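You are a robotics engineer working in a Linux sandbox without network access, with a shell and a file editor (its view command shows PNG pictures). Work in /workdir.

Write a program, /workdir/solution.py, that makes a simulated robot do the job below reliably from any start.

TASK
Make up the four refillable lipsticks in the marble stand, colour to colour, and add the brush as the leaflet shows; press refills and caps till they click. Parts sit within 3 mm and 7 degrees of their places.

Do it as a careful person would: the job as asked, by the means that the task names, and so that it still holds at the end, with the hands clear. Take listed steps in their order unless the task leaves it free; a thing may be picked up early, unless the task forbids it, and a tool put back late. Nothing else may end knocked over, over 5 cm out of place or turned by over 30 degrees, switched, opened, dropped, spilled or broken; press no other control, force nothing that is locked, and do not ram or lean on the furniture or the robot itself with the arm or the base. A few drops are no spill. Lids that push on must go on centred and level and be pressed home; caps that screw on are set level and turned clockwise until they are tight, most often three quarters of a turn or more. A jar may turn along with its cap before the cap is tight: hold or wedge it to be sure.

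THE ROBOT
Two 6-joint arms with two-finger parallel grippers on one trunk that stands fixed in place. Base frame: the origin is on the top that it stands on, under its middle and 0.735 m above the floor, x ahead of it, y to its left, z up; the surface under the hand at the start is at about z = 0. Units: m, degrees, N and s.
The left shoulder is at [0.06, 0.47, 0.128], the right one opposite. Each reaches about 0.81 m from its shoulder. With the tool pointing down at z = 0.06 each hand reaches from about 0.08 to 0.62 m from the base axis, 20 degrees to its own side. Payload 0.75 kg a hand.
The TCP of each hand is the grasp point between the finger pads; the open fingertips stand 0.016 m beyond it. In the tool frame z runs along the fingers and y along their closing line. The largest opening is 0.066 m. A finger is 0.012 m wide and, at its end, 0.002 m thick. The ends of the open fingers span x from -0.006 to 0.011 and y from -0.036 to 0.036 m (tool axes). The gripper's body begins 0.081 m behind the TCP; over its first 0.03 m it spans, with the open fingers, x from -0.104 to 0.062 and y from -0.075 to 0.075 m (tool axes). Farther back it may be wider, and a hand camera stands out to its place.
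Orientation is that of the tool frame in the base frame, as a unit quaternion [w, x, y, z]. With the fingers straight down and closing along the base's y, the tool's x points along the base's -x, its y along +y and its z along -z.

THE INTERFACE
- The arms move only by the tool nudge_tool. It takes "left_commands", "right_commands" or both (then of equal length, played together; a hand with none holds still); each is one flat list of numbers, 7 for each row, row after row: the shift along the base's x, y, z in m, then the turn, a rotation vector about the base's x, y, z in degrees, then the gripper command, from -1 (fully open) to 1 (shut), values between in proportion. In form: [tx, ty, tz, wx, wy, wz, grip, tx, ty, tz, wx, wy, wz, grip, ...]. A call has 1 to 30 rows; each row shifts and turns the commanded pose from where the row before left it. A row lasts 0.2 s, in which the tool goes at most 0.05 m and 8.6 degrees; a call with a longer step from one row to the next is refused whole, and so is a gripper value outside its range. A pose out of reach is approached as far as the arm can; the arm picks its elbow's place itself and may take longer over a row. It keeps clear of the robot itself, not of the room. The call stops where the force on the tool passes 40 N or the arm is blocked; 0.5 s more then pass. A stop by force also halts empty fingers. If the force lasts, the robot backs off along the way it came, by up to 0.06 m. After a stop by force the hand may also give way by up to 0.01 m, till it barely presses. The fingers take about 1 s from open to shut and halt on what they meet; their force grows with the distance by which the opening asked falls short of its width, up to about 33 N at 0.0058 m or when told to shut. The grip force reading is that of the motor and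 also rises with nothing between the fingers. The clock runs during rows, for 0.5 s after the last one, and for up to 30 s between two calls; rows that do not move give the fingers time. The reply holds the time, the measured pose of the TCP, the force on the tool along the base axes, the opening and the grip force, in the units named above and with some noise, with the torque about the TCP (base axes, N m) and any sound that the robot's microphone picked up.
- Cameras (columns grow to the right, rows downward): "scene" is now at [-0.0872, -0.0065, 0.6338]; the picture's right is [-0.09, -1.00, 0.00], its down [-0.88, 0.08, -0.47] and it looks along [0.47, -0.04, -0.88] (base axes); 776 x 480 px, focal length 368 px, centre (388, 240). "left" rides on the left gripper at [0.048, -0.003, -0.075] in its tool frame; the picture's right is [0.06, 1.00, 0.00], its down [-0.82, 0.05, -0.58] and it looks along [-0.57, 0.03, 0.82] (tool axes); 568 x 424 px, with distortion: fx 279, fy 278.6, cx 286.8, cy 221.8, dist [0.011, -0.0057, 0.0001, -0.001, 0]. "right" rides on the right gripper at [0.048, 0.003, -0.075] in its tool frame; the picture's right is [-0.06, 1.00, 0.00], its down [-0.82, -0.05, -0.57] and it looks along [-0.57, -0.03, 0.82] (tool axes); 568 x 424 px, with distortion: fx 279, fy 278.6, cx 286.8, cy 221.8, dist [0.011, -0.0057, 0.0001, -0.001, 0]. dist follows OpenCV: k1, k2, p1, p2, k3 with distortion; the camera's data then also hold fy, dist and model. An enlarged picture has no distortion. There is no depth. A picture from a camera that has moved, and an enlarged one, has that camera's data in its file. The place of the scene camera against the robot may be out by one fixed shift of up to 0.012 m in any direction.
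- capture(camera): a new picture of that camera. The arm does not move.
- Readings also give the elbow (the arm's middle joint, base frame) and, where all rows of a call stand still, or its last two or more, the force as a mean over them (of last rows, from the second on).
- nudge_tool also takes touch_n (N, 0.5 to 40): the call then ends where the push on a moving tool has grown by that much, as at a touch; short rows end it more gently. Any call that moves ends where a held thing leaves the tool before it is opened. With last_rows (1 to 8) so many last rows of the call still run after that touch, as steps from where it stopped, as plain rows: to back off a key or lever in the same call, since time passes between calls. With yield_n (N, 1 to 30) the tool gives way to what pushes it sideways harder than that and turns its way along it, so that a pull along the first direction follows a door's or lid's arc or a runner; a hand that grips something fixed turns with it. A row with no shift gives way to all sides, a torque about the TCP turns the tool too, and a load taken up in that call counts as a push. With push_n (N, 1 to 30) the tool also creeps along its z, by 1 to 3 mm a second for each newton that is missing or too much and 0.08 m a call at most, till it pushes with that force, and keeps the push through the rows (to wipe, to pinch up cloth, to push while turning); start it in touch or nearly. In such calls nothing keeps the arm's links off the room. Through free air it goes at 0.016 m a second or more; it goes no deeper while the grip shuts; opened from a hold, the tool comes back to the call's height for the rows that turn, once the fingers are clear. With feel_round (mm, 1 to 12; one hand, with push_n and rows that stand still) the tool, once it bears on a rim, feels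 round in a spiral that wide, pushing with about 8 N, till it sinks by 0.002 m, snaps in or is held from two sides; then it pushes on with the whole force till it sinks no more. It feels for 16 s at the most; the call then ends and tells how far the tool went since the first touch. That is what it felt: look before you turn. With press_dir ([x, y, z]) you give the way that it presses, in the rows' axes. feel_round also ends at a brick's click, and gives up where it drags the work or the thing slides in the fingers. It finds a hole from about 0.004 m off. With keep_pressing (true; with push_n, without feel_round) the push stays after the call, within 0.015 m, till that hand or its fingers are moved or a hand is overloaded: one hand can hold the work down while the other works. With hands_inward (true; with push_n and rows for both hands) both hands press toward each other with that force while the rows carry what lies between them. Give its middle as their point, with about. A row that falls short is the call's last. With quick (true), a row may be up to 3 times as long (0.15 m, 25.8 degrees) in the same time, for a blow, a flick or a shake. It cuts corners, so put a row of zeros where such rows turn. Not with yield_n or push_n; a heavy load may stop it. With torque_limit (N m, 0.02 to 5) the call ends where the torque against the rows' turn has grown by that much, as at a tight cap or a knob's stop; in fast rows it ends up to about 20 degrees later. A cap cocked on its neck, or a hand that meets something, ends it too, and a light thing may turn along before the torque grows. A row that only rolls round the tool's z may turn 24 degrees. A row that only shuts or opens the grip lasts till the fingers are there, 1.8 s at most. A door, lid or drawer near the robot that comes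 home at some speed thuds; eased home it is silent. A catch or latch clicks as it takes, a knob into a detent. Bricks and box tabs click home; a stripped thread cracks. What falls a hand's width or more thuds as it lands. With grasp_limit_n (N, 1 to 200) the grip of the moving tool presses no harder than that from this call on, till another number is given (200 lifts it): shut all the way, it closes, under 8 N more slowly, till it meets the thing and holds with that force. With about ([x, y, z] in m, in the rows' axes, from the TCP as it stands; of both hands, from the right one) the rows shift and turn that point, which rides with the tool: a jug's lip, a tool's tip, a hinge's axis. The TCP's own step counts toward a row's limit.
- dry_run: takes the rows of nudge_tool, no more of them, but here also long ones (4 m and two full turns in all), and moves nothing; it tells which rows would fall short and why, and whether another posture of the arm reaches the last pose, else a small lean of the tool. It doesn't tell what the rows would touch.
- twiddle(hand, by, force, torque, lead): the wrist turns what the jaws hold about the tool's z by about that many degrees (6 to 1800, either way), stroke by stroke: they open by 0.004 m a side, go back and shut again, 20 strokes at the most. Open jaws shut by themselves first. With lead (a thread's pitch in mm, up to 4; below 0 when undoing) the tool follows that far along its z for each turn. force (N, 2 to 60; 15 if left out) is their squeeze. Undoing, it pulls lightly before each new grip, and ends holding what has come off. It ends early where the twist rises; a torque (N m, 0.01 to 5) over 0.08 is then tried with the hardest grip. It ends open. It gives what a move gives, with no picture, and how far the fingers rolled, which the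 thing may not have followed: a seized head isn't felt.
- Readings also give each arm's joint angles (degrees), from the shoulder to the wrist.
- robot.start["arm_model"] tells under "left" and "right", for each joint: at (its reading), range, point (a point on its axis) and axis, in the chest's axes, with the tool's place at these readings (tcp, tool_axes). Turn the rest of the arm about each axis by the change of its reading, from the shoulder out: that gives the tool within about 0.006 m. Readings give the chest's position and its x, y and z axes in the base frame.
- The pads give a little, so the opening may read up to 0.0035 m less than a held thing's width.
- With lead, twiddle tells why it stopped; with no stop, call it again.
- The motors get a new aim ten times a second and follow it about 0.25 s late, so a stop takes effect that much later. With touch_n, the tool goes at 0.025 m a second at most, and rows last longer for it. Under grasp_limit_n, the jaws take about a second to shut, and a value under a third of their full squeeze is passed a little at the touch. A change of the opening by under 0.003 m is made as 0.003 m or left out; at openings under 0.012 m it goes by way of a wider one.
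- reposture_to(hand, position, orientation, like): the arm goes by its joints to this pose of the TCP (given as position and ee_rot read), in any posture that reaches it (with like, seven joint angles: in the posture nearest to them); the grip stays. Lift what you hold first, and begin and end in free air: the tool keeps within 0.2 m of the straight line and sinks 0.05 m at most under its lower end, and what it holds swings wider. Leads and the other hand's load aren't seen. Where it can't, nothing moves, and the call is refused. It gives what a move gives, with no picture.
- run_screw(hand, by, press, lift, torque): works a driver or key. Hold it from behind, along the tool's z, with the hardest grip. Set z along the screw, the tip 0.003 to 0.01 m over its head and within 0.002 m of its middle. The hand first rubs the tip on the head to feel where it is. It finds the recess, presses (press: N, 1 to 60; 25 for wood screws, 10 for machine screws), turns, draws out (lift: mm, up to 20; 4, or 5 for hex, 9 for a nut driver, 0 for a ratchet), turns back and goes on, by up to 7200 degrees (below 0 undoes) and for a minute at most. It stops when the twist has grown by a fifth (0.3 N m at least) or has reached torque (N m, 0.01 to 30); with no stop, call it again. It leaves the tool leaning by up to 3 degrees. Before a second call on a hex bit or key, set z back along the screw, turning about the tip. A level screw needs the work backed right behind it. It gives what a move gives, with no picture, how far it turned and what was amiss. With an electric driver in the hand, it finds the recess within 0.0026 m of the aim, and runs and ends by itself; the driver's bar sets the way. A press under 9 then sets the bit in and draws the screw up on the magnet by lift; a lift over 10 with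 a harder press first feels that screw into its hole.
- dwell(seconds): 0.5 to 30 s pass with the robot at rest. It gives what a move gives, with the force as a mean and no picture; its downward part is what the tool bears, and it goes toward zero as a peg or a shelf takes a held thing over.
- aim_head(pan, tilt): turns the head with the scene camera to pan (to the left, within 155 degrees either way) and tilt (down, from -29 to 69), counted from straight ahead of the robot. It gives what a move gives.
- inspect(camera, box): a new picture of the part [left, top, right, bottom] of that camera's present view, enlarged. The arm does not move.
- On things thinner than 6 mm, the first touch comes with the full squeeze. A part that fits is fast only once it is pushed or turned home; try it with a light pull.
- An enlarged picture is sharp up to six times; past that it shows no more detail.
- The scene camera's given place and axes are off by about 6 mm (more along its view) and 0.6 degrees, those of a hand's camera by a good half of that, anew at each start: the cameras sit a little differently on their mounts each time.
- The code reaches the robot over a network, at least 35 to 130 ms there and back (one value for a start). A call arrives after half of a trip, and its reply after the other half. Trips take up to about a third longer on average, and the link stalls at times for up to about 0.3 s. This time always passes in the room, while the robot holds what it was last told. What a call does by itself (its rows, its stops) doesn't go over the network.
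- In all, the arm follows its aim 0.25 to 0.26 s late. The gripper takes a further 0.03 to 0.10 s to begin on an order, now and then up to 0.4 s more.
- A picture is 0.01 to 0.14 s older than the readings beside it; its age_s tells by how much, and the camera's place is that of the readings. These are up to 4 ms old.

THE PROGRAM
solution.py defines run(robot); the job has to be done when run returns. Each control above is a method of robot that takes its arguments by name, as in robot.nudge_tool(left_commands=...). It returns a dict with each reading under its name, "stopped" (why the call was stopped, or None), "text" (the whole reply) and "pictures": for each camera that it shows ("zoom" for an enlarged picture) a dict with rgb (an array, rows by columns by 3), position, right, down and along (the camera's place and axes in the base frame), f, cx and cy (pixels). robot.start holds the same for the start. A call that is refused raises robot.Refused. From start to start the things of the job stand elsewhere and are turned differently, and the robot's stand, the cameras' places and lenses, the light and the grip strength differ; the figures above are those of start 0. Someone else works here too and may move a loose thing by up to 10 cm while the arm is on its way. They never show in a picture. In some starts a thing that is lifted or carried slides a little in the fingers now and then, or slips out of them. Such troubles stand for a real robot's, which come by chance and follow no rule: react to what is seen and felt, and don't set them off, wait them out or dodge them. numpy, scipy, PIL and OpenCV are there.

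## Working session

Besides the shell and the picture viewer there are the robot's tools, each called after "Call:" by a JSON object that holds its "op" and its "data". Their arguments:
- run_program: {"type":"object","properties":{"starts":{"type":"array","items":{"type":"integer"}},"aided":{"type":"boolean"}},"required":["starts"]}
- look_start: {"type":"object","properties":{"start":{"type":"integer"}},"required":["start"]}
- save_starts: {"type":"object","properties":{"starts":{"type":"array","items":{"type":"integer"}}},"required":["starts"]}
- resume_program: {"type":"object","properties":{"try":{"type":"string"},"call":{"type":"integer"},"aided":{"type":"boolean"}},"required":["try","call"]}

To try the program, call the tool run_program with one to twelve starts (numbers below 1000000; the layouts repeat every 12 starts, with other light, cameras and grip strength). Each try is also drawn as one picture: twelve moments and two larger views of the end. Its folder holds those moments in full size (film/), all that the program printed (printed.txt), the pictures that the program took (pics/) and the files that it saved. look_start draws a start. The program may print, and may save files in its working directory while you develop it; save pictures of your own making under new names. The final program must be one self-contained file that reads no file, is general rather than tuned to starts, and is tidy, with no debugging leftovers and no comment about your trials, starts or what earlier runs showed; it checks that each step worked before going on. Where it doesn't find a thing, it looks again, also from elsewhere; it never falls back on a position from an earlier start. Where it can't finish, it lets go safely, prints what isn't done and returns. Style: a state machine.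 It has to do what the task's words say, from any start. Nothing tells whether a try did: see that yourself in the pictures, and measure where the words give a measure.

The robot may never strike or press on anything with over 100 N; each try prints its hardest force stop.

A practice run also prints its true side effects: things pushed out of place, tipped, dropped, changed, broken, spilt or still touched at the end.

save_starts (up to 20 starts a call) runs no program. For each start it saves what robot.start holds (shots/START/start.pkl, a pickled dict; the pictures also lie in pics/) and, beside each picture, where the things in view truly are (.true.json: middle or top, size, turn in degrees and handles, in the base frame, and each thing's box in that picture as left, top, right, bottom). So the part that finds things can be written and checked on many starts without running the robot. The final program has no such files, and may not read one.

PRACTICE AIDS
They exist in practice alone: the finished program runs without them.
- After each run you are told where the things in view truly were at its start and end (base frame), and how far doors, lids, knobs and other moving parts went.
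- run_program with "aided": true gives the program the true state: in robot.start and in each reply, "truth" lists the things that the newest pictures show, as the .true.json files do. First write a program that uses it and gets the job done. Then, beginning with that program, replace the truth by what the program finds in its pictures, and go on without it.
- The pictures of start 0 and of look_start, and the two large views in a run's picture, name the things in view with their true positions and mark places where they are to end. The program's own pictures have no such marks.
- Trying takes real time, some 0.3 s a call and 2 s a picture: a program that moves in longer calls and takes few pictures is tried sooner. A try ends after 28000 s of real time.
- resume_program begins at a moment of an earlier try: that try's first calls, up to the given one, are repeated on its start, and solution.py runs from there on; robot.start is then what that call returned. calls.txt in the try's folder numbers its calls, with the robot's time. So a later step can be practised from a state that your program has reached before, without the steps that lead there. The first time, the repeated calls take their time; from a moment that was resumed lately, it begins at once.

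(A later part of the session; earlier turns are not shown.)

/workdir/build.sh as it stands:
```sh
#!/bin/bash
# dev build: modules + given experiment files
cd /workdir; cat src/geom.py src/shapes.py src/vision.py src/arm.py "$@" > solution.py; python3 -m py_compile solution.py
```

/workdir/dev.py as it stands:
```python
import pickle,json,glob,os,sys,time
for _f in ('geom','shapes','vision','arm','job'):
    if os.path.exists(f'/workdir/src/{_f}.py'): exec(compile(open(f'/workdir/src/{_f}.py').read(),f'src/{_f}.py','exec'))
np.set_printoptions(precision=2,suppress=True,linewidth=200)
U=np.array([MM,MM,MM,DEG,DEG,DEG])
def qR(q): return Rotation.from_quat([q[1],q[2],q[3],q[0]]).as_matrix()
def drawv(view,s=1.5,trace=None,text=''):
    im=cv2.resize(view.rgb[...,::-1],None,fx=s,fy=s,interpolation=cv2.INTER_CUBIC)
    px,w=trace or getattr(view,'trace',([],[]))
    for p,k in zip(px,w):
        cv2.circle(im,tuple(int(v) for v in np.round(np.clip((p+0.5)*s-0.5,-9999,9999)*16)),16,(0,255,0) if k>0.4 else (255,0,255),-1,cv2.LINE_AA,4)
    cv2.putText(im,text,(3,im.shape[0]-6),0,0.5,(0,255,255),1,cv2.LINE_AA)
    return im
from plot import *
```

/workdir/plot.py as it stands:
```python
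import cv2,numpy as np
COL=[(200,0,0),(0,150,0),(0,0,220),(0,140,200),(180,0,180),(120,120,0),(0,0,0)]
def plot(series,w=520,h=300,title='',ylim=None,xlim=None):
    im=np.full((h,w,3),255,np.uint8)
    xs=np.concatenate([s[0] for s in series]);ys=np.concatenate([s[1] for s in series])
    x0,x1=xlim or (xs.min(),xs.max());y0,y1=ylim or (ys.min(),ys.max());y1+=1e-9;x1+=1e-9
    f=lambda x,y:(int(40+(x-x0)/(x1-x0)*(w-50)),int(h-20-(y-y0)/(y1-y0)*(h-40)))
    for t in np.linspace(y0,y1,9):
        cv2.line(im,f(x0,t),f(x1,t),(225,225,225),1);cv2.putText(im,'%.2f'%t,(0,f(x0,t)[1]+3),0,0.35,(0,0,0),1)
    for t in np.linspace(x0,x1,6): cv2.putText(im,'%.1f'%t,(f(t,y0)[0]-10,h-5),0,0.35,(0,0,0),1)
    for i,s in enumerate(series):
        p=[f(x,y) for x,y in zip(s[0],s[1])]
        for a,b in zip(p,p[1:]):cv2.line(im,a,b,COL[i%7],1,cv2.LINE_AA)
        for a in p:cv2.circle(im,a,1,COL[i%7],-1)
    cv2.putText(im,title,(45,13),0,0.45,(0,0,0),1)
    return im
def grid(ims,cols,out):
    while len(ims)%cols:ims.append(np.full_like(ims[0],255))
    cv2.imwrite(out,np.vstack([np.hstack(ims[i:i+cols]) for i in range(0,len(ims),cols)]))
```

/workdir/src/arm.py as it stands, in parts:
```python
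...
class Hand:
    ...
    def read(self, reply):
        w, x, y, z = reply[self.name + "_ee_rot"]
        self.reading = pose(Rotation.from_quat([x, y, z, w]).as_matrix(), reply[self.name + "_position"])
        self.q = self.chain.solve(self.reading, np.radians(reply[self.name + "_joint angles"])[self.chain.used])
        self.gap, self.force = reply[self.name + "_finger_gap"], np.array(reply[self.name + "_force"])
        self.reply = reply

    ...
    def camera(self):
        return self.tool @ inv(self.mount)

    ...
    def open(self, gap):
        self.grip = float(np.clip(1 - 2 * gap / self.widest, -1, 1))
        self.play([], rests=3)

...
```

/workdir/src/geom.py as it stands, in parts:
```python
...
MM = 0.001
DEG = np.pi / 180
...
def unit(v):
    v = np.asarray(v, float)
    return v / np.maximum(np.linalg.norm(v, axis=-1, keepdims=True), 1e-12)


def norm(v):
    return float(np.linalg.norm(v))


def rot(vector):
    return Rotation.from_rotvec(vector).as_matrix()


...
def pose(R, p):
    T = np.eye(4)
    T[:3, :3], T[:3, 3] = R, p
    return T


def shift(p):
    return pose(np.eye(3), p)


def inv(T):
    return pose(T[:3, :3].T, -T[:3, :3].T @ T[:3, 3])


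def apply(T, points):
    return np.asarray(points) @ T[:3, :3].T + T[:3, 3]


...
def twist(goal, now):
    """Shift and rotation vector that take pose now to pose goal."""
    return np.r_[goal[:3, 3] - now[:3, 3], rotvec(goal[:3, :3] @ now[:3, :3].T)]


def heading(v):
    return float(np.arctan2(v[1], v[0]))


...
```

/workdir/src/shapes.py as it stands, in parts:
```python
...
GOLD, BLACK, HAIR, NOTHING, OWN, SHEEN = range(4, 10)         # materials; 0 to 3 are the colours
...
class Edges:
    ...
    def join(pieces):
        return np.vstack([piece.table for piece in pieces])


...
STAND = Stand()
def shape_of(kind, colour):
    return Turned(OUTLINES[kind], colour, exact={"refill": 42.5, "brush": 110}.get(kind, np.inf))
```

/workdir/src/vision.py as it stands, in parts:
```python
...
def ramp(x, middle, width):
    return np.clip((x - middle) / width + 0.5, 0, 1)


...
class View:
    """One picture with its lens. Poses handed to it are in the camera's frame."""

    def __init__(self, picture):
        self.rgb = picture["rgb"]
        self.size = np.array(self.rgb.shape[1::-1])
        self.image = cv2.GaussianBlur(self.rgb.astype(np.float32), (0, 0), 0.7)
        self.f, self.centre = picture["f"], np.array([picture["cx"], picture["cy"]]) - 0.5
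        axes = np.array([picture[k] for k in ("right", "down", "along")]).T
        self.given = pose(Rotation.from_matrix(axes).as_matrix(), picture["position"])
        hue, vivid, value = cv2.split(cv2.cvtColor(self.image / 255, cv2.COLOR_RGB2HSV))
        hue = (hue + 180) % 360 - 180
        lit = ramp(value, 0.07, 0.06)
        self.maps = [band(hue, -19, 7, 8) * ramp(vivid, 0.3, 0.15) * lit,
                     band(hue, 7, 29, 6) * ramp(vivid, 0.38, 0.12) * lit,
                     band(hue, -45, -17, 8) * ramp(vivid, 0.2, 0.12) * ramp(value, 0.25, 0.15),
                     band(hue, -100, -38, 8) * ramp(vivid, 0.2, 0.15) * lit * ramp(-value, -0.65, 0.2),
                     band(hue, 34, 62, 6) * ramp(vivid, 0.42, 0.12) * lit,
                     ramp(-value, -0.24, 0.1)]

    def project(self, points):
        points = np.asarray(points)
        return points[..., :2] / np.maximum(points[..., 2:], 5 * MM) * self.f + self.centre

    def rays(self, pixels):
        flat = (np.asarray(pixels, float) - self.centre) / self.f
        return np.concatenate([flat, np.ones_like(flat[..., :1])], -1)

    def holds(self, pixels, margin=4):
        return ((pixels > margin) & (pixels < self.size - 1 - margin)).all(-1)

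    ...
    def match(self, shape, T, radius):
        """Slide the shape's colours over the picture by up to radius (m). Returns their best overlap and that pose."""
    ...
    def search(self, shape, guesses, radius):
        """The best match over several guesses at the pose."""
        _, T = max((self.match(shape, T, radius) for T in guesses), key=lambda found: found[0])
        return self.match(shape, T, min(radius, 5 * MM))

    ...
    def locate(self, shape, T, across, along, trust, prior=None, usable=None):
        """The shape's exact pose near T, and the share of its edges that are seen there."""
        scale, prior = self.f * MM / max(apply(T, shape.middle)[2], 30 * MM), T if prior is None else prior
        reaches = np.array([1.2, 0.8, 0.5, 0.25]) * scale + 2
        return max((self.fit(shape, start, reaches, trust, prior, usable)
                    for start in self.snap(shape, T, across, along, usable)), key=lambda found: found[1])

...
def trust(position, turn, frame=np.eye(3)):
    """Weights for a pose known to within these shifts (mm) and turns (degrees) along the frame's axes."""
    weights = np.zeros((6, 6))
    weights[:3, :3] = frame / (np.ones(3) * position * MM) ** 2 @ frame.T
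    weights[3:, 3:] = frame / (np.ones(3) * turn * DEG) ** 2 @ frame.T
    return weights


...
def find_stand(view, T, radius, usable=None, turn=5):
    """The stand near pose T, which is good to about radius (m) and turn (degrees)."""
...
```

Call:
{"op": "run_program", "data": {"starts": [2,6,10,11]}}

```text
start 2: the program ran to its end; ended at 12 s after 13 calls; force stops 0; side effects: none; picture: runs/013_start2/film.png
truly, at the start (base frame, m): marble stand middle [0.158, -0.024, 0.013], turned -105.0 degrees; lipstick case middle [0.022, 0.267, 0.019], turned -90.0 degrees; lipstick case middle [0.084, 0.174, 0.019], turned -90.0 degrees; lipstick case middle [0.02, 0.183, 0.019], turned -90.0 degrees; lipstick case middle [0.082, 0.262, 0.019], turned -90.0 degrees; short lip brush middle [0.168, -0.276, 0.017], turned 0.0 degrees; lipstick refill middle [0.089, -0.243, 0.032], turned -90.0 degrees; refill case cap middle [0.202, 0.176, 0.028], turned -90.0 degrees; lipstick refill middle [0.004, -0.243, 0.032], turned -40.0 degrees; refill case cap middle [0.144, 0.268, 0.028], turned -90.0 degrees; lipstick refill middle [0.104, -0.313, 0.032], turned 10.0 degrees; refill case cap middle [0.206, 0.262, 0.028], turned -90.0 degrees; lipstick refill middle [0.019, -0.313, 0.032], turned 60.0 degrees; refill case cap middle [0.142, 0.182, 0.028], turned -90.0 degrees; refill leaflet middle [0.395, -0.034, 0.133], turned -86.0 degrees; case tray middle [0.112, 0.222, 0.008], turned -90.0 degrees
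truly, at the end (base frame, m): marble stand middle [0.158, -0.024, 0.013], turned -105.0 degrees; lipstick case middle [0.022, 0.267, 0.019], turned -90.0 degrees; lipstick case middle [0.084, 0.174, 0.019], turned -90.0 degrees; lipstick case middle [0.02, 0.183, 0.019], turned -90.0 degrees; lipstick case middle [0.082, 0.262, 0.019], turned -90.0 degrees; short lip brush middle [0.168, -0.276, 0.017], turned 0.0 degrees; lipstick refill middle [0.089, -0.243, 0.032], turned -90.0 degrees; refill case cap middle [0.202, 0.176, 0.028], turned -90.0 degrees; lipstick refill middle [0.004, -0.243, 0.032], turned -40.0 degrees; refill case cap middle [0.144, 0.268, 0.028], turned -90.0 degrees; lipstick refill middle [0.104, -0.313, 0.032], turned 10.0 degrees; refill case cap middle [0.206, 0.262, 0.028], turned -90.0 degrees; lipstick refill middle [0.019, -0.313, 0.032], turned 60.0 degrees; refill case cap middle [0.142, 0.182, 0.028], turned -90.0 degrees; refill tray middle [0.079, -0.278, 0.009], turned -90.0 degrees; case tray middle [0.112, 0.222, 0.008], turned -90.0 degrees
1.0
1.0

start 6: the program ran to its end; ended at 11 s after 13 calls; force stops 0; side effects: none; picture: runs/013_start6/film.png
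truly, at the start (base frame, m): marble stand middle [0.161, -0.024, 0.013], turned -102.0 degrees; lipstick case middle [0.029, 0.27, 0.019], turned -90.0 degrees; lipstick case middle [0.091, 0.177, 0.019], turned -90.0 degrees; lipstick case middle [0.027, 0.185, 0.019], turned -90.0 degrees; lipstick case middle [0.089, 0.265, 0.019], turned -90.0 degrees; short lip brush middle [0.215, -0.281, 0.017], turned -3.0 degrees; lipstick refill middle [0.138, -0.242, 0.032], turned -93.0 degrees; refill case cap middle [0.209, 0.18, 0.028], turned -90.0 degrees; lipstick refill middle [0.054, -0.237, 0.032], turned -43.0 degrees; refill case cap middle [0.151, 0.271, 0.028], turned -90.0 degrees; lipstick refill middle [0.149, -0.313, 0.032], turned 7.0 degrees; refill case cap middle [0.213, 0.266, 0.028], turned -90.0 degrees; lipstick refill middle [0.065, -0.308, 0.032], turned 57.0 degrees; refill case cap middle [0.149, 0.185, 0.028], turned -90.0 degrees; refill leaflet middle [0.429, 0.018, 0.133], turned -104.0 degrees; refill tray middle [0.126, -0.277, 0.009], turned -93.0 degrees
truly, at the end (base frame, m): marble stand middle [0.161, -0.024, 0.013], turned -102.0 degrees; lipstick case middle [0.029, 0.27, 0.019], turned -90.0 degrees; lipstick case middle [0.091, 0.177, 0.019], turned -90.0 degrees; lipstick case middle [0.027, 0.185, 0.019], turned -90.0 degrees; lipstick case middle [0.089, 0.265, 0.019], turned -90.0 degrees; short lip brush middle [0.215, -0.281, 0.017], turned -3.0 degrees; lipstick refill middle [0.138, -0.242, 0.032], turned -93.0 degrees; refill case cap middle [0.209, 0.18, 0.028], turned -90.0 degrees; lipstick refill middle [0.054, -0.237, 0.032], turned -43.0 degrees; refill case cap middle [0.151, 0.271, 0.028], turned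 -90.0 degrees; lipstick refill middle [0.149, -0.313, 0.032], turned 7.0 degrees; refill case cap middle [0.213, 0.266, 0.028], turned -90.0 degrees; lipstick refill middle [0.065, -0.308, 0.032], turned 57.0 degrees; refill case cap middle [0.149, 0.185, 0.028], turned -90.0 degrees; refill tray middle [0.126, -0.277, 0.009], turned -93.0 degrees; case tray middle [0.119, 0.225, 0.008], turned -90.0 degrees
1.0
1.0

start 10: the program ran to its end; ended at 12 s after 13 calls; force stops 0; side effects: none; picture: runs/013_start10/film.png
truly, at the start (base frame, m): marble stand middle [0.119, -0.029, 0.013], turned -85.0 degrees; lipstick case middle [0.006, 0.289, 0.019], turned -89.0 degrees; lipstick case middle [0.069, 0.197, 0.019], turned -89.0 degrees; lipstick case middle [0.005, 0.204, 0.019], turned -89.0 degrees; lipstick case middle [0.066, 0.285, 0.019], turned -89.0 degrees; short lip brush middle [0.172, -0.264, 0.017], turned 2.0 degrees; lipstick refill middle [0.091, -0.233, 0.032], turned -88.0 degrees; refill case cap middle [0.187, 0.2, 0.028], turned -89.0 degrees; lipstick refill middle [0.007, -0.237, 0.032], turned -38.0 degrees; refill case cap middle [0.128, 0.292, 0.028], turned -89.0 degrees; lipstick refill middle [0.109, -0.303, 0.032], turned 12.0 degrees; refill case cap middle [0.19, 0.286, 0.028], turned -89.0 degrees; lipstick refill middle [0.024, -0.306, 0.032], turned 62.0 degrees; refill case cap middle [0.127, 0.206, 0.028], turned -89.0 degrees; refill leaflet middle [0.392, -0.031, 0.133], turned -102.0 degrees; refill tray middle [0.083, -0.269, 0.009], turned -88.0 degrees
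truly, at the end (base frame, m): marble stand middle [0.119, -0.029, 0.013], turned -85.0 degrees; lipstick case middle [0.006, 0.289, 0.019], turned -89.0 degrees; lipstick case middle [0.069, 0.197, 0.019], turned -89.0 degrees; lipstick case middle [0.005, 0.204, 0.019], turned -89.0 degrees; lipstick case middle [0.066, 0.285, 0.019], turned -89.0 degrees; short lip brush middle [0.172, -0.264, 0.017], turned 2.0 degrees; lipstick refill middle [0.091, -0.233, 0.032], turned -88.0 degrees; refill case cap middle [0.187, 0.2, 0.028], turned -89.0 degrees; lipstick refill middle [0.007, -0.237, 0.032], turned -38.0 degrees; refill case cap middle [0.128, 0.292, 0.028], turned -89.0 degrees; lipstick refill middle [0.109, -0.303, 0.032], turned 12.0 degrees; refill case cap middle [0.19, 0.286, 0.028], turned -89.0 degrees; lipstick refill middle [0.024, -0.306, 0.032], turned 62.0 degrees; refill case cap middle [0.127, 0.206, 0.028], turned -89.0 degrees; refill tray middle [0.083, -0.269, 0.009], turned -88.0 degrees; case tray middle [0.096, 0.245, 0.008], turned -89.0 degrees
1.0
1.0

start 11: the program ran to its end; ended at 12 s after 13 calls; force stops 0; side effects: none; picture: runs/013_start11/film.png
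truly, at the start (base frame, m): marble stand middle [0.139, -0.016, 0.013], turned -74.0 degrees; lipstick case middle [0.022, 0.297, 0.019], turned -94.0 degrees; lipstick case middle [0.077, 0.199, 0.019], turned -94.0 degrees; lipstick case middle [0.014, 0.212, 0.019], turned -94.0 degrees; lipstick case middle [0.082, 0.287, 0.019], turned -94.0 degrees; short lip brush middle [0.199, -0.283, 0.017], turned -8.0 degrees; lipstick refill middle [0.126, -0.238, 0.032], turned -98.0 degrees; refill case cap middle [0.195, 0.193, 0.028], turned -94.0 degrees; lipstick refill middle [0.042, -0.226, 0.032], turned -48.0 degrees; refill case cap middle [0.144, 0.289, 0.028], turned -94.0 degrees; lipstick refill middle [0.131, -0.309, 0.032], turned 2.0 degrees; refill case cap middle [0.206, 0.278, 0.028], turned -94.0 degrees; lipstick refill middle [0.047, -0.297, 0.032], turned 52.0 degrees; refill case cap middle [0.136, 0.203, 0.028], turned -94.0 degrees; refill leaflet middle [0.402, -0.092, 0.133], turned -86.0 degrees; refill tray middle [0.111, -0.271, 0.009], turned -98.0 degrees
truly, at the end (base frame, m): marble stand middle [0.139, -0.016, 0.013], turned -74.0 degrees; lipstick case middle [0.022, 0.297, 0.019], turned -94.0 degrees; lipstick case middle [0.077, 0.199, 0.019], turned -94.0 degrees; lipstick case middle [0.014, 0.212, 0.019], turned -94.0 degrees; lipstick case middle [0.082, 0.287, 0.019], turned -94.0 degrees; short lip brush middle [0.199, -0.283, 0.017], turned -8.0 degrees; lipstick refill middle [0.126, -0.238, 0.032], turned -98.0 degrees; refill case cap middle [0.195, 0.193, 0.028], turned -94.0 degrees; lipstick refill middle [0.042, -0.226, 0.032], turned -48.0 degrees; refill case cap middle [0.144, 0.289, 0.028], turned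 -94.0 degrees; lipstick refill middle [0.131, -0.309, 0.032], turned 2.0 degrees; refill case cap middle [0.206, 0.278, 0.028], turned -94.0 degrees; lipstick refill middle [0.047, -0.297, 0.032], turned 52.0 degrees; refill case cap middle [0.136, 0.203, 0.028], turned -94.0 degrees; refill tray middle [0.111, -0.271, 0.009], turned -98.0 degrees; case tray middle [0.109, 0.245, 0.008], turned -94.0 degrees
1.0
0.9873417721518988
```

```bash
cd /workdir && cat >> dev.py <<'EOF'
def loadpic(f):
    d=json.load(open(f[:-4]+'.json'));d['rgb']=cv2.imread(f)[...,::-1].copy();return d
def truth_of(k):
    tr=json.load(open(f'/workdir/shots/{k%12}/pics/000_scene.true.json'))
    return tr if isinstance(tr,list) else tr['things']
EOF
cat > t.py <<'EOF'
from dev import *
def mosaic(tiles):
    first=tiles[0]
    spots=np.array([[first['cx']-t['cx'],first['cy']-t['cy']] for t in tiles])
    size=tuple(np.ceil(spots.max(0)+first['rgb'].shape[1::-1]).astype(int)-1)
    rgb=np.zeros((*size[::-1],3),np.uint8)
    for t,s in zip(tiles,spots):
        cv2.warpAffine(t['rgb'],np.c_[np.eye(2),s],size,rgb,borderMode=cv2.BORDER_TRANSPARENT)
    return dict(first,rgb=rgb)
ims=[]
for k in (2,6,10,11):
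    fs=sorted(glob.glob(f'runs/013_start{k}/pics/*zoom.png'))[2:]
    tiles=[loadpic(f) for f in fs]
    if k==2: print([(t['rgb'].shape,t['f'],t['cx'],t['cy']) for t in tiles])
    m=mosaic(tiles);pickle.dump(m,open(f'v/mos{k}.pkl','wb'));ims.append(cv2.resize(m['rgb'][:,300:-300,::-1],None,fx=0.5,fy=0.5,interpolation=cv2.INTER_AREA))
grid(ims,2,'v/m.png')
EOF
python3 t.py
```

```text
[((480, 776, 3), 1173.2, 1156.8, 566.5), ((480, 776, 3), 1173.2, 388.0, 566.5), ((480, 776, 3), 1173.2, -380.8, 566.5), ((480, 776, 3), 1173.2, 1156.8, 89.4), ((480, 776, 3), 1173.2, 388.0, 89.4), ((480, 776, 3), 1173.2, -380.8, 89.4)]
```

View /workdir/v/m.png

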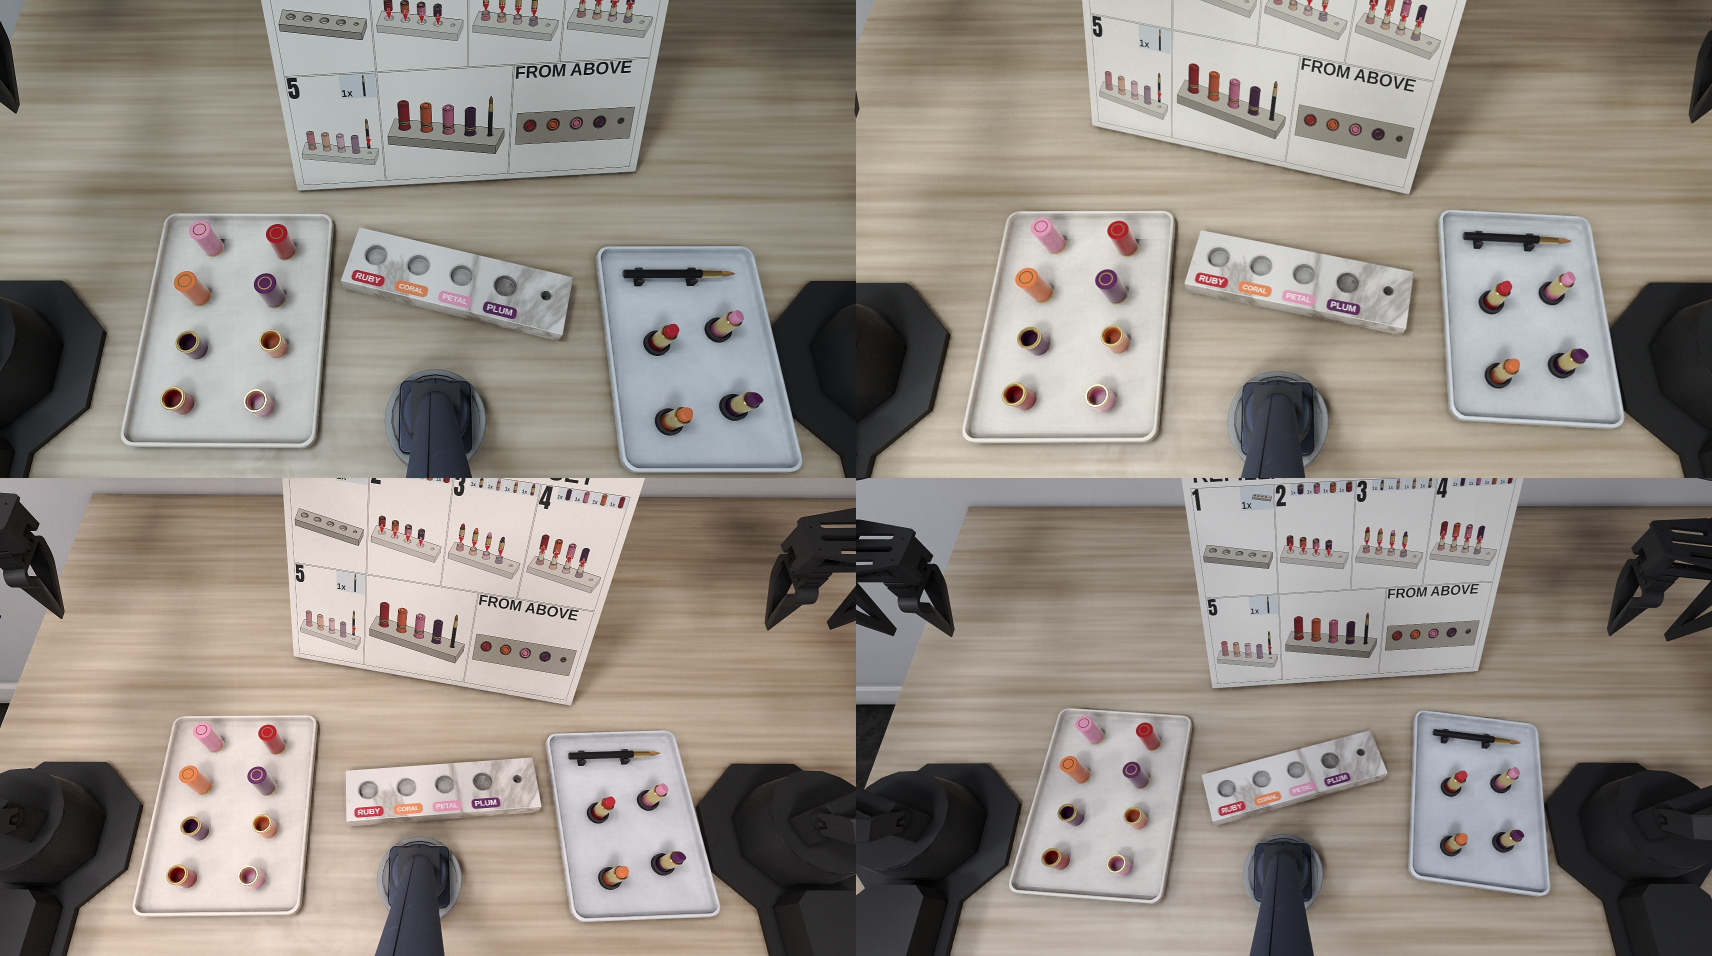

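```bash
cd /workdir && cat > t.py <<'EOF'
from dev import *
COLS=np.array([(0,0,255),(0,140,255),(255,150,255),(160,0,120),(0,220,220),(90,90,90)],np.float32)
def mapim(v): return np.clip(sum(m[...,None]*c for m,c in zip(v.maps,COLS)),0,255).astype(np.uint8)
ims=[]
for k in range(12):
    s=pickle.load(open(f'shots/{k}/start.pkl','rb'))
    v=View(s['pictures']['scene']);cam=v.given
    out=[]
    for name in ('scene','left','right'):
        im=s['pictures'][name]['rgb'].reshape(-1,3).astype(float)
        out.append(np.round(im.mean(0)/im.mean(),2))
    tr=truth_of(k)
    def col(p):
        px=v.project(apply(inv(cam),p)).astype(int);c=np.median(v.image[px[1]-3:px[1]+4,px[0]-3:px[0]+4].reshape(-1,3),0)
        h=cv2.cvtColor(np.float32(c/255)[None,None],cv2.COLOR_RGB2HSV)[0,0];return np.round([h[0],h[1]*100,h[2]*100]).astype(int)
    st=[t for t in tr if 'marble' in t['name']][0]
    ca=np.mean([t['centre'] for t in tr if t['name']=='lipstick case'],0)
    print(k,'f',round(v.f),'wood',col([0.05,0.09,0]),col([0.03,-0.1,0]),'tray',col([ca[0],ca[1],0.004]),*out)
for k in (2,6,10,11):
    v=View(pickle.load(open(f'v/mos{k}.pkl','rb')));ims.append(cv2.resize(mapim(v)[:,300:-300],None,fx=0.4,fy=0.4,interpolation=cv2.INTER_AREA))
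    if k==2:
        def table(px,z=0):
            d=v.rays((np.array(px)*2+[300,0]))@v.given[:3,:3].T;return v.given[:3,3]+d*(z-v.given[2,3])/d[2]
        a,b=table([298,191]),table([636,171]);print(a,b,norm(a-b),(a+b)/2)
        run=unit(a-b);back=np.cross(run,Z)
        for px,c in (([262,0],a),([668,0],b)):
            d=v.rays((np.array(px)*2+[300,0]))@v.given[:3,:3].T;e=v.given[:3,3];p=e+d*((c-e)@run)/(d@run);print((p-c)@back,p[2])
grid(ims,2,'v/m.png')
EOF
python3 t.py
```

```text
0 f 368 wood [40 13 82] [39 18 73] tray [45  5 88] [1.05 1.01 0.94] [1.05 1.01 0.94] [1.04 1.02 0.94]
1 f 384 wood [31 16 75] [31 19 67] tray [23  5 87] [1.07 1.   0.94] [1.05 1.   0.95] [1.05 1.   0.96]
2 f 394 wood [42  8 68] [42 11 63] tray [163   1  83] [1.02 1.01 0.97] [1.04 1.   0.96] [1.05 1.   0.94]
3 f 355 wood [33 14 77] [34 16 72] tray [30  4 91] [1.06 1.   0.94] [1.04 1.01 0.95] [1.04 1.01 0.95]
4 f 310 wood [45  6 62] [39 13 60] tray [191   1  81] [1.   1.   0.99] [1.01 1.   0.99] [1.04 1.01 0.95]
5 f 332 wood [35 17 86] [37 19 82] tray [35  9 89] [1.07 1.01 0.92] [1.09 1.   0.91] [1.07 1.01 0.92]
6 f 382 wood [37 13 80] [35 16 73] tray [39  4 92] [1.05 1.01 0.94] [1.04 1.01 0.95] [1.02 1.01 0.98]
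7 f 358 wood [31 19 85] [33 24 75] tray [28 11 86] [1.09 1.   0.91] [1.05 1.01 0.94] [1.08 1.01 0.91]
8 f 314 wood [33 16 75] [35 18 68] tray [31  6 85] [1.06 1.   0.94] [1.02 1.01 0.97] [1.06 1.   0.93]
9 f 367 wood [31 19 81] [31 23 72] tray [28 10 94] [1.09 1.   0.9 ] [1.08 1.01 0.91] [1.09 1.   0.9 ]
10 f 326 wood [27 18 80] [28 21 74] tray [20  9 94] [1.08 0.99 0.94] [1.05 0.99 0.96] [1.04 1.   0.97]
11 f 310 wood [32 12 68] [30 14 61] tray [351   2  80] [1.04 0.99 0.97] [1.04 1.   0.96] [1.05 0.98 0.97]
[0.3  0.16 0.  ] [ 0.32 -0.26  0.  ] 0.4257046389798159 [ 0.31 -0.05  0.  ]
0.10943143264770255 0.18903586158353897
0.10230751699503605 0.16945058294703247
```

View /workdir/v/m.png

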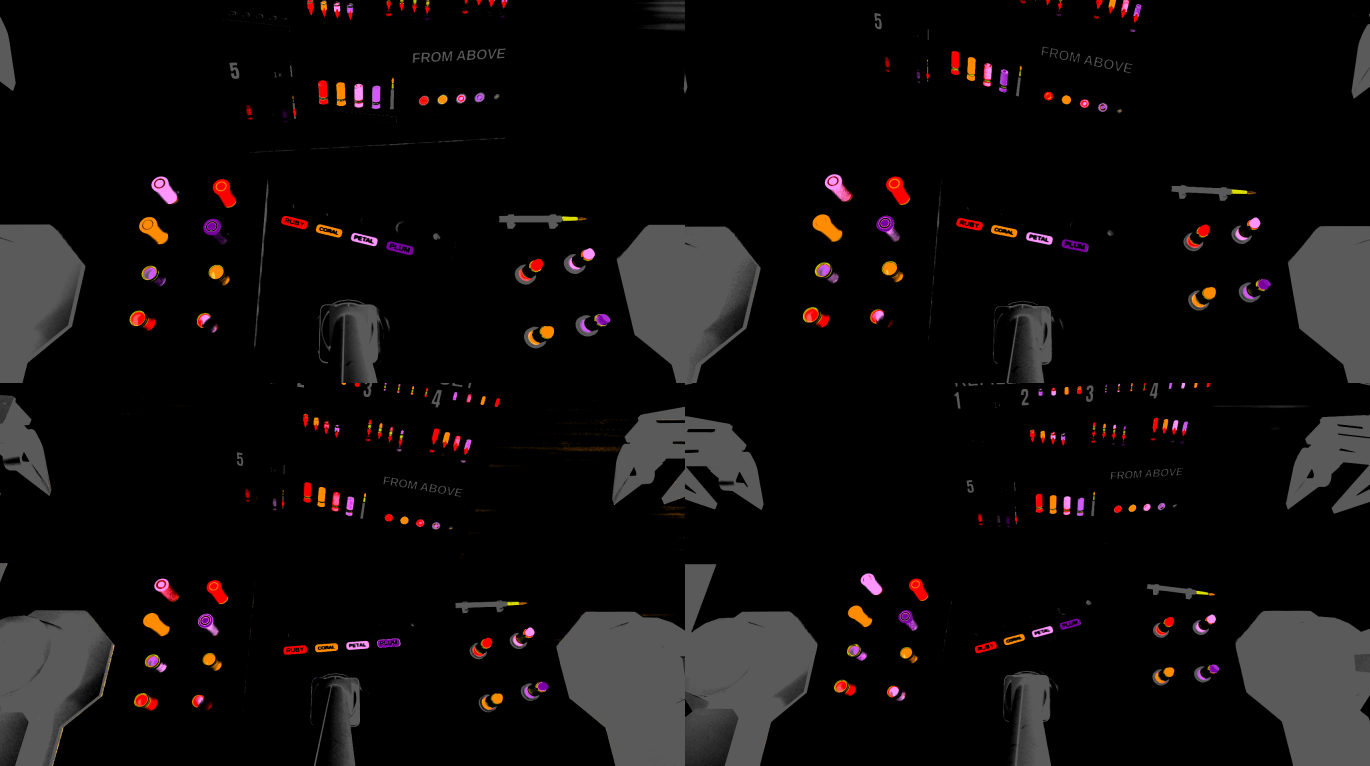

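```bash
cd /workdir && python3 - <<'EOF'
import re
s=open('src/vision.py').read()
s=s.replace('''    def __init__(self, picture):
        self.rgb = picture["rgb"]
        self.size = np.array(self.rgb.shape[1::-1])
        self.image = cv2.GaussianBlur(self.rgb.astype(np.float32), (0, 0), 0.7)
''','''    def __init__(self, picture, white=(1, 1, 1)):
        self.rgb = picture["rgb"]
        self.size = np.array(self.rgb.shape[1::-1])
        self.image = cv2.GaussianBlur(self.rgb / np.float32(white), (0, 0), 0.7)
''')
open('src/vision.py','w').write(s)
EOF
cat > src/find.py <<'EOF'


# ---------------------------------------------------------------- finding things on the table

def stitch(tiles):
    """One picture from enlarged parts of the same view."""
    spots = np.array([[tiles[0][key] - tile[key] for key in ("cx", "cy")] for tile in tiles])
    width, height = (spots.max(0) + tiles[0]["rgb"].shape[1::-1]).astype(int) - 1
    rgb = np.zeros((height, width, 3), np.uint8)
    for tile, spot in zip(tiles, spots):
        cv2.warpAffine(tile["rgb"], np.c_[np.eye(2), spot], (width, height), rgb, borderMode=cv2.BORDER_TRANSPARENT)
    return dict(tiles[0], rgb=rgb)


def at_height(camera, point, height):
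    """Where the line of sight through the point meets this height."""
    eye = camera[:3, 3]
    return eye + (point - eye) * (height - eye[2]) / min(point[2] - eye[2], -1e-3)


def blobs(view, camera, material, height, least):
    """Places at this height behind the patches of a material that cover the least area (square mm), largest first."""
    mask = cv2.morphologyEx(np.uint8(view.maps[material] > 0.5), cv2.MORPH_CLOSE, np.ones((5, 5), np.uint8))
    _, _, stats, middles = cv2.connectedComponentsWithStats(mask)
    found = []
    for area, pixel in zip(stats[1:, cv2.CC_STAT_AREA], middles[1:]):
        place = at_height(camera, apply(camera, view.rays(pixel)), height)
        size = area * (apply(inv(camera), place)[2] / view.f / MM) ** 2
        if least < size < 3000 and on_table(place):
            found.append((size, place))
    return [place for _, place in sorted(found, key=lambda blob: -blob[0])]


def on_table(place):
    return -0.13 < place[0] < 0.55 and abs(place[1]) < 0.5


def spot_stand(view, camera):
    """The stand anywhere in the picture, from pairs of its labels: its pose, or None."""
    spots = [blobs(view, camera, colour, STAND.height, 100) for colour in range(4)]
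    guesses = []
    for i, j in itertools.combinations(range(4), 2):
        for a, b in itertools.product(spots[i], spots[j]):
            if abs(norm(b - a) / norm(STAND.labels[j] - STAND.labels[i]) - 1) < 0.12:
                R = rot(Z * heading(b - a))
                guesses.append(inv(camera) @ pose(R, a - R @ STAND.labels[i]))
    if not guesses:
        return None
    T, share = find_stand(view, view.search(STAND, guesses, 5 * MM)[1], 10 * MM, turn=2)
    return camera @ T if share > 0.35 else None


def marble_white(view, T):
    """The colour that the camera gives to white, from the stand's top (T: its pose in the camera's frame)."""
    spots = np.array(list(itertools.product(np.arange(-120, 121, 4), np.arange(-14, 32, 4), (0,)))) * MM
    pixels = view.project(apply(T, spots))
    columns, rows = pixels[view.holds(pixels)].astype(int).T
    colours = view.rgb[rows, columns].astype(float)
    colours = colours[colours.min(1) >= np.percentile(colours.min(1), 60)]
    return np.median(colours / (colours.mean(1, keepdims=True) + 1e-6), axis=0)


def spot_easel(view, camera):
    """The foot of the leaflet's board, as a white strip with the table before it and at its ends; x runs backward."""
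    cell = 4 * MM
    plan = np.stack(np.meshgrid(np.arange(0.1, 0.65, cell), np.arange(-0.55, 0.55, cell), 0), -1)[:, :, 0]
    blue = view.image[..., 2] / (view.image.sum(2) + 30)
    blue = cv2.remap(cv2.GaussianBlur(blue, (0, 0), 2), np.float32(view.project(apply(inv(camera), plan))), None,
                     cv2.INTER_LINEAR, borderMode=cv2.BORDER_REPLICATE)
    offsets = np.stack(np.meshgrid(*[np.arange(-64, 65) * cell] * 2), -1)
    best = (0.008, None)
    for turn in np.arange(-40, 41, 2) * DEG:
        back, side = (offsets @ rot(Z * turn)[:2, :2]).transpose(2, 0, 1)
        strip, before = np.abs(back - 0.01) < 0.01, np.abs(back + 0.012) < 0.012
        mean = lambda zone: cv2.filter2D(blue, -1, np.float32(zone / zone.sum()), borderType=cv2.BORDER_REPLICATE)
        contrasts = []
        for k in (1, -1):
            half, beyond = np.abs(k * side - 0.105) < 0.1, np.abs(k * side - 0.235) < 0.015
            contrasts += [mean(strip & half) - mean(before & half), mean(strip & half) - mean(strip & beyond)]
        _, score, _, (i, j) = cv2.minMaxLoc(np.min(contrasts, 0) + np.mean(contrasts, 0))
        best = max(best, (score, pose(rot(Z * turn), plan[j, i])), key=lambda found: found[0])
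    print(best[0])  #DEV
    return best[1]
EOF
sed -i "s/'vision','arm'/'vision','find','arm'/" dev.py; sed -i 's#src/vision.py#src/vision.py src/find.py#' build.sh
cat > t.py <<'EOF'
from dev import *
pics=[(k,pickle.load(open(f'v/mos{k}.pkl','rb'))) for k in (2,6,10,11)]+[(k,pickle.load(open(f'shots/{k}/start.pkl','rb'))['pictures']['scene']) for k in range(12)]
for k,p in pics:
    v=View(p);tr=truth_of(k);t0=time.time()
    S=spot_stand(v,v.given);t1=time.time()
    st=[t for t in tr if 'marble' in t['name']][0];e=[t for t in tr if 'leaflet' in t['name']][0]
    Ts=pose(rot(Z*st['yaw']*DEG),[*st['centre'][:2],0.026])
    E=spot_easel(v,v.given);Re=rot(Z*(e['yaw']+90)*DEG);Te=pose(Re,np.r_[e['centre'][:2],0]-Re@X*0.0965)
    print(k,None if S is None else (twist(S,Ts)/U,marble_white(v,inv(v.given)@S)),None if E is None else (twist(E,Te)/U)[[0,1,5]],'%.1f %.1f'%(t1-t0,time.time()-t1))
EOF
python3 t.py | paste - - | sed 's/array//g'
```

```text
0.07744623720645905	2 (([ 7.05, -8.13,  0.57,  0.06,  0.74,  0.26]), ([0.98, 1.01, 1.02])) [-150.74    6.73  -24.  ] 0.8 1.7
0.056837212294340134	6 (([ 0.55,  6.25, 13.42,  0.44,  0.96, -0.23]), ([1.01, 1.  , 0.99])) [-179.37  384.65   32.  ] 0.7 1.7
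0.05378475785255432	10 (([ 0.4 , 10.89,  3.6 ,  0.41,  1.65, -0.34]), ([1.04, 0.99, 0.97])) [ 6.39 12.94  0.  ] 1.2 1.4
0.0663338154554367	11 (([1.62, 1.8 , 1.69, 0.05, 1.12, 0.41]), ([0.99, 0.99, 1.01])) [10.26  0.73  2.  ] 1.4 1.6
0.06214519962668419	0 (([ 1.55, -5.17,  1.6 ,  0.62,  1.32, -0.16]), ([1.  , 1.01, 0.99])) [-242.74  406.27   22.  ] 0.3 1.6
0.06741468608379364	1 (([21.51,  6.98, -0.41,  0.85,  0.95,  0.56]), ([1.01, 1.  , 0.99])) [-188.87  533.41   15.  ] 0.4 1.5
0.07055242359638214	2 (([ 5.83, -8.55, -1.04,  0.19,  1.48,  0.28]), ([0.98, 1.  , 1.02])) [-154.74  558.73    0.  ] 0.3 1.4
0.06724587082862854	3 (([ 5.89,  4.52, 11.2 , -0.35,  1.47, -0.61]), ([1.01, 1.  , 0.99])) [-206.74  570.27   18.  ] 0.3 1.5
0.0649760365486145	4 (([-7.61,  5.21,  7.08,  0.33,  2.09,  0.24]), ([0.98, 1.  , 1.02])) [-208.69  494.9    15.  ] 0.3 1.5
0.05795566737651825	5 None [ 5.49 -7.32 -1.  ] 0.2 1.5
0.06779548525810242	6 (([ 0.24,  6.3 , 13.01,  0.61,  1.65, -0.14]), ([1.  , 1.  , 0.99])) [-175.37  384.65   30.  ] 0.4 1.7
0.057305239140987396	7 (([11.9 , -7.76, -1.06,  0.67,  1.52,  0.17]), ([1.04, 1.  , 0.96])) [20.37 -2.95 -1.  ] 0.4 1.5
0.06134096160531044	8 (([  1.04, -10.63,  14.36,   0.35,   1.83,  -0.1 ]), ([1.02, 1.  , 0.98])) [-200.22  435.18   28.  ] 0.3 1.5
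0.07054439187049866	9 (([-0.38,  4.11,  5.26, -0.01,  1.69, -0.48]), ([1.04, 1.  , 0.96])) [-206.69  638.1    -5.  ] 0.3 1.4
0.055934324860572815	10 (([ 0.2 , 10.91,  3.4 ,  0.22,  2.52, -0.37]), ([1.04, 0.99, 0.97])) [-141.61  468.94   22.  ] 0.3 1.3
0.06580166518688202	11 (([ 1.76,  2.13,  0.28, -0.56,  1.84,  0.28]), ([0.99, 0.99, 1.01])) [10.26 -3.27  0.  ] 0.3 1.5
```

```bash
cd /workdir && python3 - <<'EOF'
s=open('src/find.py').read()
a=s.index('def spot_easel')
s=s[:a]+'''def spot_easel(view, camera):
    """The foot of the leaflet's board, a white strip with bare table before it and at its ends; x runs backward."""
    cell = 4 * MM
    plan = np.stack(np.meshgrid(np.arange(0.1, 0.6, cell), np.arange(-0.55, 0.55, cell), 0), -1)[:, :, 0]
    blue = cv2.remap(cv2.GaussianBlur(view.image[..., 2] / (view.image.sum(2) + 1), (0, 0), 2),
                     np.float32(view.project(apply(inv(camera), plan))), None, cv2.INTER_LINEAR)
    white = ramp(blue, 0.32, 0.012)
    offsets = np.stack(np.meshgrid(*[np.arange(-64, 65) * cell] * 2), -1)
    best = (0.3, None)
    for turn in np.arange(-40, 41, 2) * DEG:
        back, side = (offsets @ rot(Z * turn)[:2, :2]).transpose(2, 0, 1)
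        strip, before = np.abs(back - 0.01) < 0.01, np.abs(back + 0.01) < 0.01
        zones = [(strip & piece, before & piece) for piece in (np.abs(side - s) < 0.07 for s in (-0.14, 0, 0.14))]
        zones += [(strip & (np.abs(side - s * 0.19) < 0.02), strip & (np.abs(side - s * 0.23) < 0.02)) for s in (1, -1)]
        contrasts = [cv2.filter2D(white, -1, np.float32(a / a.sum() - b / b.sum())) for a, b in zones]
        _, score, _, (i, j) = cv2.minMaxLoc((np.min(contrasts, 0) + np.mean(contrasts, 0)) / 2)
        best = max(best, (score, pose(rot(Z * turn), plan[j, i])), key=lambda found: found[0])
    print(best[0])  #DEV
    return best[1]
'''
open('src/find.py','w').write(s)
EOF
sed -i 's/    E=spot_easel(v,v.given)/    v=View(p,marble_white(v,inv(v.given)@(Ts if S is None else S)));E=spot_easel(v,v.given)/' t.py
python3 t.py | paste - - | sed 's/array//g' | cut -c1-4,19-
```

```text
0.89	2 (([ 7.05, -8.13,  0.57,  0.06,  0.74,  0.26]), ([0.98, 1.01, 1.02])) [13.26 -9.27  0.  ] 0.9 1.6
0.78 (([ 0.55,  6.25, 13.42,  0.44,  0.96, -0.23]), ([1.01, 1.  , 0.99])) [16.63  8.65  0.  ] 0.8 1.5
0.86	10 (([ 0.4 , 10.89,  3.6 ,  0.41,  1.65, -0.34]), ([1.04, 0.99, 0.97])) [6.39 8.94 0.  ] 1.7 1.7
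0.88	11 (([1.62, 1.8 , 1.69, 0.05, 1.12, 0.41]), ([0.99, 0.99, 1.01])) [10.26  0.73  0.  ] 1.5 1.3
0.85	0 (([ 1.55, -5.17,  1.6 ,  0.62,  1.32, -0.16]), ([1.  , 1.01, 0.99])) [13.26 -5.73  0.  ] 0.4 1.1
0.83	1 (([21.51,  6.98, -0.41,  0.85,  0.95,  0.56]), ([1.01, 1.  , 0.99])) [35.13  5.41  1.  ] 0.4 1.1
0.88	2 (([ 5.83, -8.55, -1.04,  0.19,  1.48,  0.28]), ([0.98, 1.  , 1.02])) [13.26 -9.27  0.  ] 0.3 1.0
0.77	3 (([ 5.89,  4.52, 11.2 , -0.35,  1.47, -0.61]), ([1.01, 1.  , 0.99])) [25.26 -1.73  0.  ] 0.3 1.0
0.80	4 (([-7.61,  5.21,  7.08,  0.33,  2.09,  0.24]), ([0.98, 1.  , 1.02])) [ 3.31  6.9  -1.  ] 0.3 1.0
0.78	5 None [ 9.49 -7.32  1.  ] 0.2 1.0
0.79	6 (([ 0.24,  6.3 , 13.01,  0.61,  1.65, -0.14]), ([1.  , 1.  , 0.99])) [16.63 12.65  0.  ] 0.4 1.0
0.83	7 (([11.9 , -7.76, -1.06,  0.67,  1.52,  0.17]), ([1.04, 1.  , 0.96])) [20.37 -6.95  1.  ] 0.4 1.0
0.798 (([  1.04, -10.63,  14.36,   0.35,   1.83,  -0.1 ]), ([1.02, 1.  , 0.98])) [ 19.78 -12.82   0.  ] 0.3 1.0
0.83	9 (([-0.38,  4.11,  5.26, -0.01,  1.69, -0.48]), ([1.04, 1.  , 0.96])) [13.31 -1.9  -1.  ] 0.3 1.0
0.84	10 (([ 0.2 , 10.91,  3.4 ,  0.22,  2.52, -0.37]), ([1.04, 0.99, 0.97])) [10.39  8.94  0.  ] 0.3 1.0
0.87	11 (([ 1.76,  2.13,  0.28, -0.56,  1.84,  0.28]), ([0.99, 0.99, 1.01])) [10.26  0.73  0.  ] 0.3 1.0
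```

```bash
cd /workdir && cat >> src/find.py <<'EOF'


def attitudes(shape):
    """The ways in which a part can rest on the table, as poses with its middle over the origin."""
    steps = 12 if shape.length < 0.1 else 36
    turns = [rot(Z * turn) @ rot(Y * np.pi / 2) for turn in np.arange(steps) * 2 * np.pi / steps]
    turns += [np.eye(3), rot(X * np.pi)] * (shape.length < 0.1)
    return [pose(R, (shape.radius if abs(R[2, 2]) < 0.5 else shape.length / 2) * Z - R @ shape.middle) for R in turns]


def refine(view, camera, shape, P, rise, turn, usable=None):
    """Fit a resting part near pose P, whose height and heading are good to rise (mm) and turn (degrees).
    Returns how well it fits, from 0 to 1, and its pose."""
    back = inv(camera)
    weights = trust([10, 10, rise], [1.5, 1.5, turn], back[:3, :3])
    T, share = view.locate(shape, back @ P, 3 * MM, 2 * rise * MM, weights, usable=usable)
    return float(np.sqrt(share * view.match(shape, T, MM)[0])), camera @ T


def sight(view, camera, shape, place, floor, radius, rise=1, usable=None):
    """The likeliest way in which the part rests on the floor's height within the radius of a place."""
    guesses = []
    for A in attitudes(shape):
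        height = floor + apply(A, shape.middle)[2]
        start = shift(at_height(camera, place, height) - (height - floor) * Z) @ A
        score, T = view.match(shape, inv(camera) @ start, radius)
        middle = apply(camera @ T, shape.middle)
        guesses.append((score + 0.05 * (A[2, 2] > 0.5), shift(at_height(camera, middle, height) - middle) @ camera @ T))
    guesses.sort(key=lambda guess: -guess[0])
    return max((refine(view, camera, shape, P, rise, 12, usable) if score > 0.3 else (0, P) for score, P in guesses[:3]),
               key=lambda found: found[0])
EOF
cat > t.py <<'EOF'
from dev import *
NAMES={'case':'lipstick case','refill':'lipstick refill','cap':'refill case cap'}
for k in map(int,sys.argv[1:]):
    p=pickle.load(open(f'v/mos{k}.pkl','rb'));v=View(p);tr=truth_of(k);t0=time.time()
    S=spot_stand(v,v.given);cam=shift((0.026-S[2,3])*Z)@v.given;v=View(p,marble_white(v,inv(v.given)@S))
    def name(pl):
        d=[(norm(np.array(t['centre'][:2])+S[:2,3]-tr[0]['centre'][:2]-pl[:2]),kind+str(i)) for kind,n in NAMES.items() for i,t in enumerate([t for t in tr if t['name']==n])]
        return '%s/%d'%(min(d)[1],min(d)[0]/MM)
    for c in range(4):
        pls=[pl for pl in blobs(v,cam,c,0.025,25) if pl[0]<0.3]
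        for kind in NAMES:
            sh=shape_of(kind,c);res=[sight(v,cam,sh,pl,0.004,25*MM) for pl in pls]
            res.sort(key=lambda r:-r[0])
            print(k,kind,c,len(pls),' | '.join('%.2f %s up%.0f'%(s,name(apply(P,sh.middle)),P[2,2]) for s,P in res[:4]))
    sh=shape_of('brush',None);pls=[pl for pl in blobs(v,cam,GOLD,0.017,25) if pl[0]<0.3]
    res=sorted([sight(v,cam,sh,pl,0.012,45*MM) for pl in pls],key=lambda r:-r[0]);print('brush',len(pls),[(round(s,2),apply(P,sh.middle)/MM,P[:3,2]) for s,P in res[:2]],time.time()-t0)
EOF
python3 t.py 2 & python3 t.py 10 > v/o.txt; wait; cat v/o.txt
```

```text
Traceback (most recent call last):
  File "/workdir/t.py", line 12, in <module>
    sh=shape_of(kind,c);res=[sight(v,cam,sh,pl,0.004,25*MM) for pl in pls]
                             ~~~~~^^^^^^^^^^^^^^^^^^^^^^^^^
  File "src/find.py", line 104, in sight
    for A in attitudes(shape):
             ~~~~~~~~~^^^^^^^
  File "src/find.py", line 88, in attitudes
    turns += [np.eye(3), rot(X * np.pi)] * (shape.length < 0.1)
             ~~~~~~~~~~~~~~~~~~~~~~~~~~~~^~~~~~~~~~~~~~~~~~~~~~
TypeError: can't multiply sequence by non-int of type 'numpy.bool'
Traceback (most recent call last):
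  File "/workdir/t.py", line 12, in <module>
    sh=shape_of(kind,c);res=[sight(v,cam,sh,pl,0.004,25*MM) for pl in pls]
                             ~~~~~^^^^^^^^^^^^^^^^^^^^^^^^^
  File "src/find.py", line 104, in sight
    for A in attitudes(shape):
             ~~~~~~~~~^^^^^^^
  File "src/find.py", line 88, in attitudes
    turns += [np.eye(3), rot(X * np.pi)] * (shape.length < 0.1)
             ~~~~~~~~~~~~~~~~~~~~~~~~~~~~^~~~~~~~~~~~~~~~~~~~~~
TypeError: can't multiply sequence by non-int of type 'numpy.bool'
```

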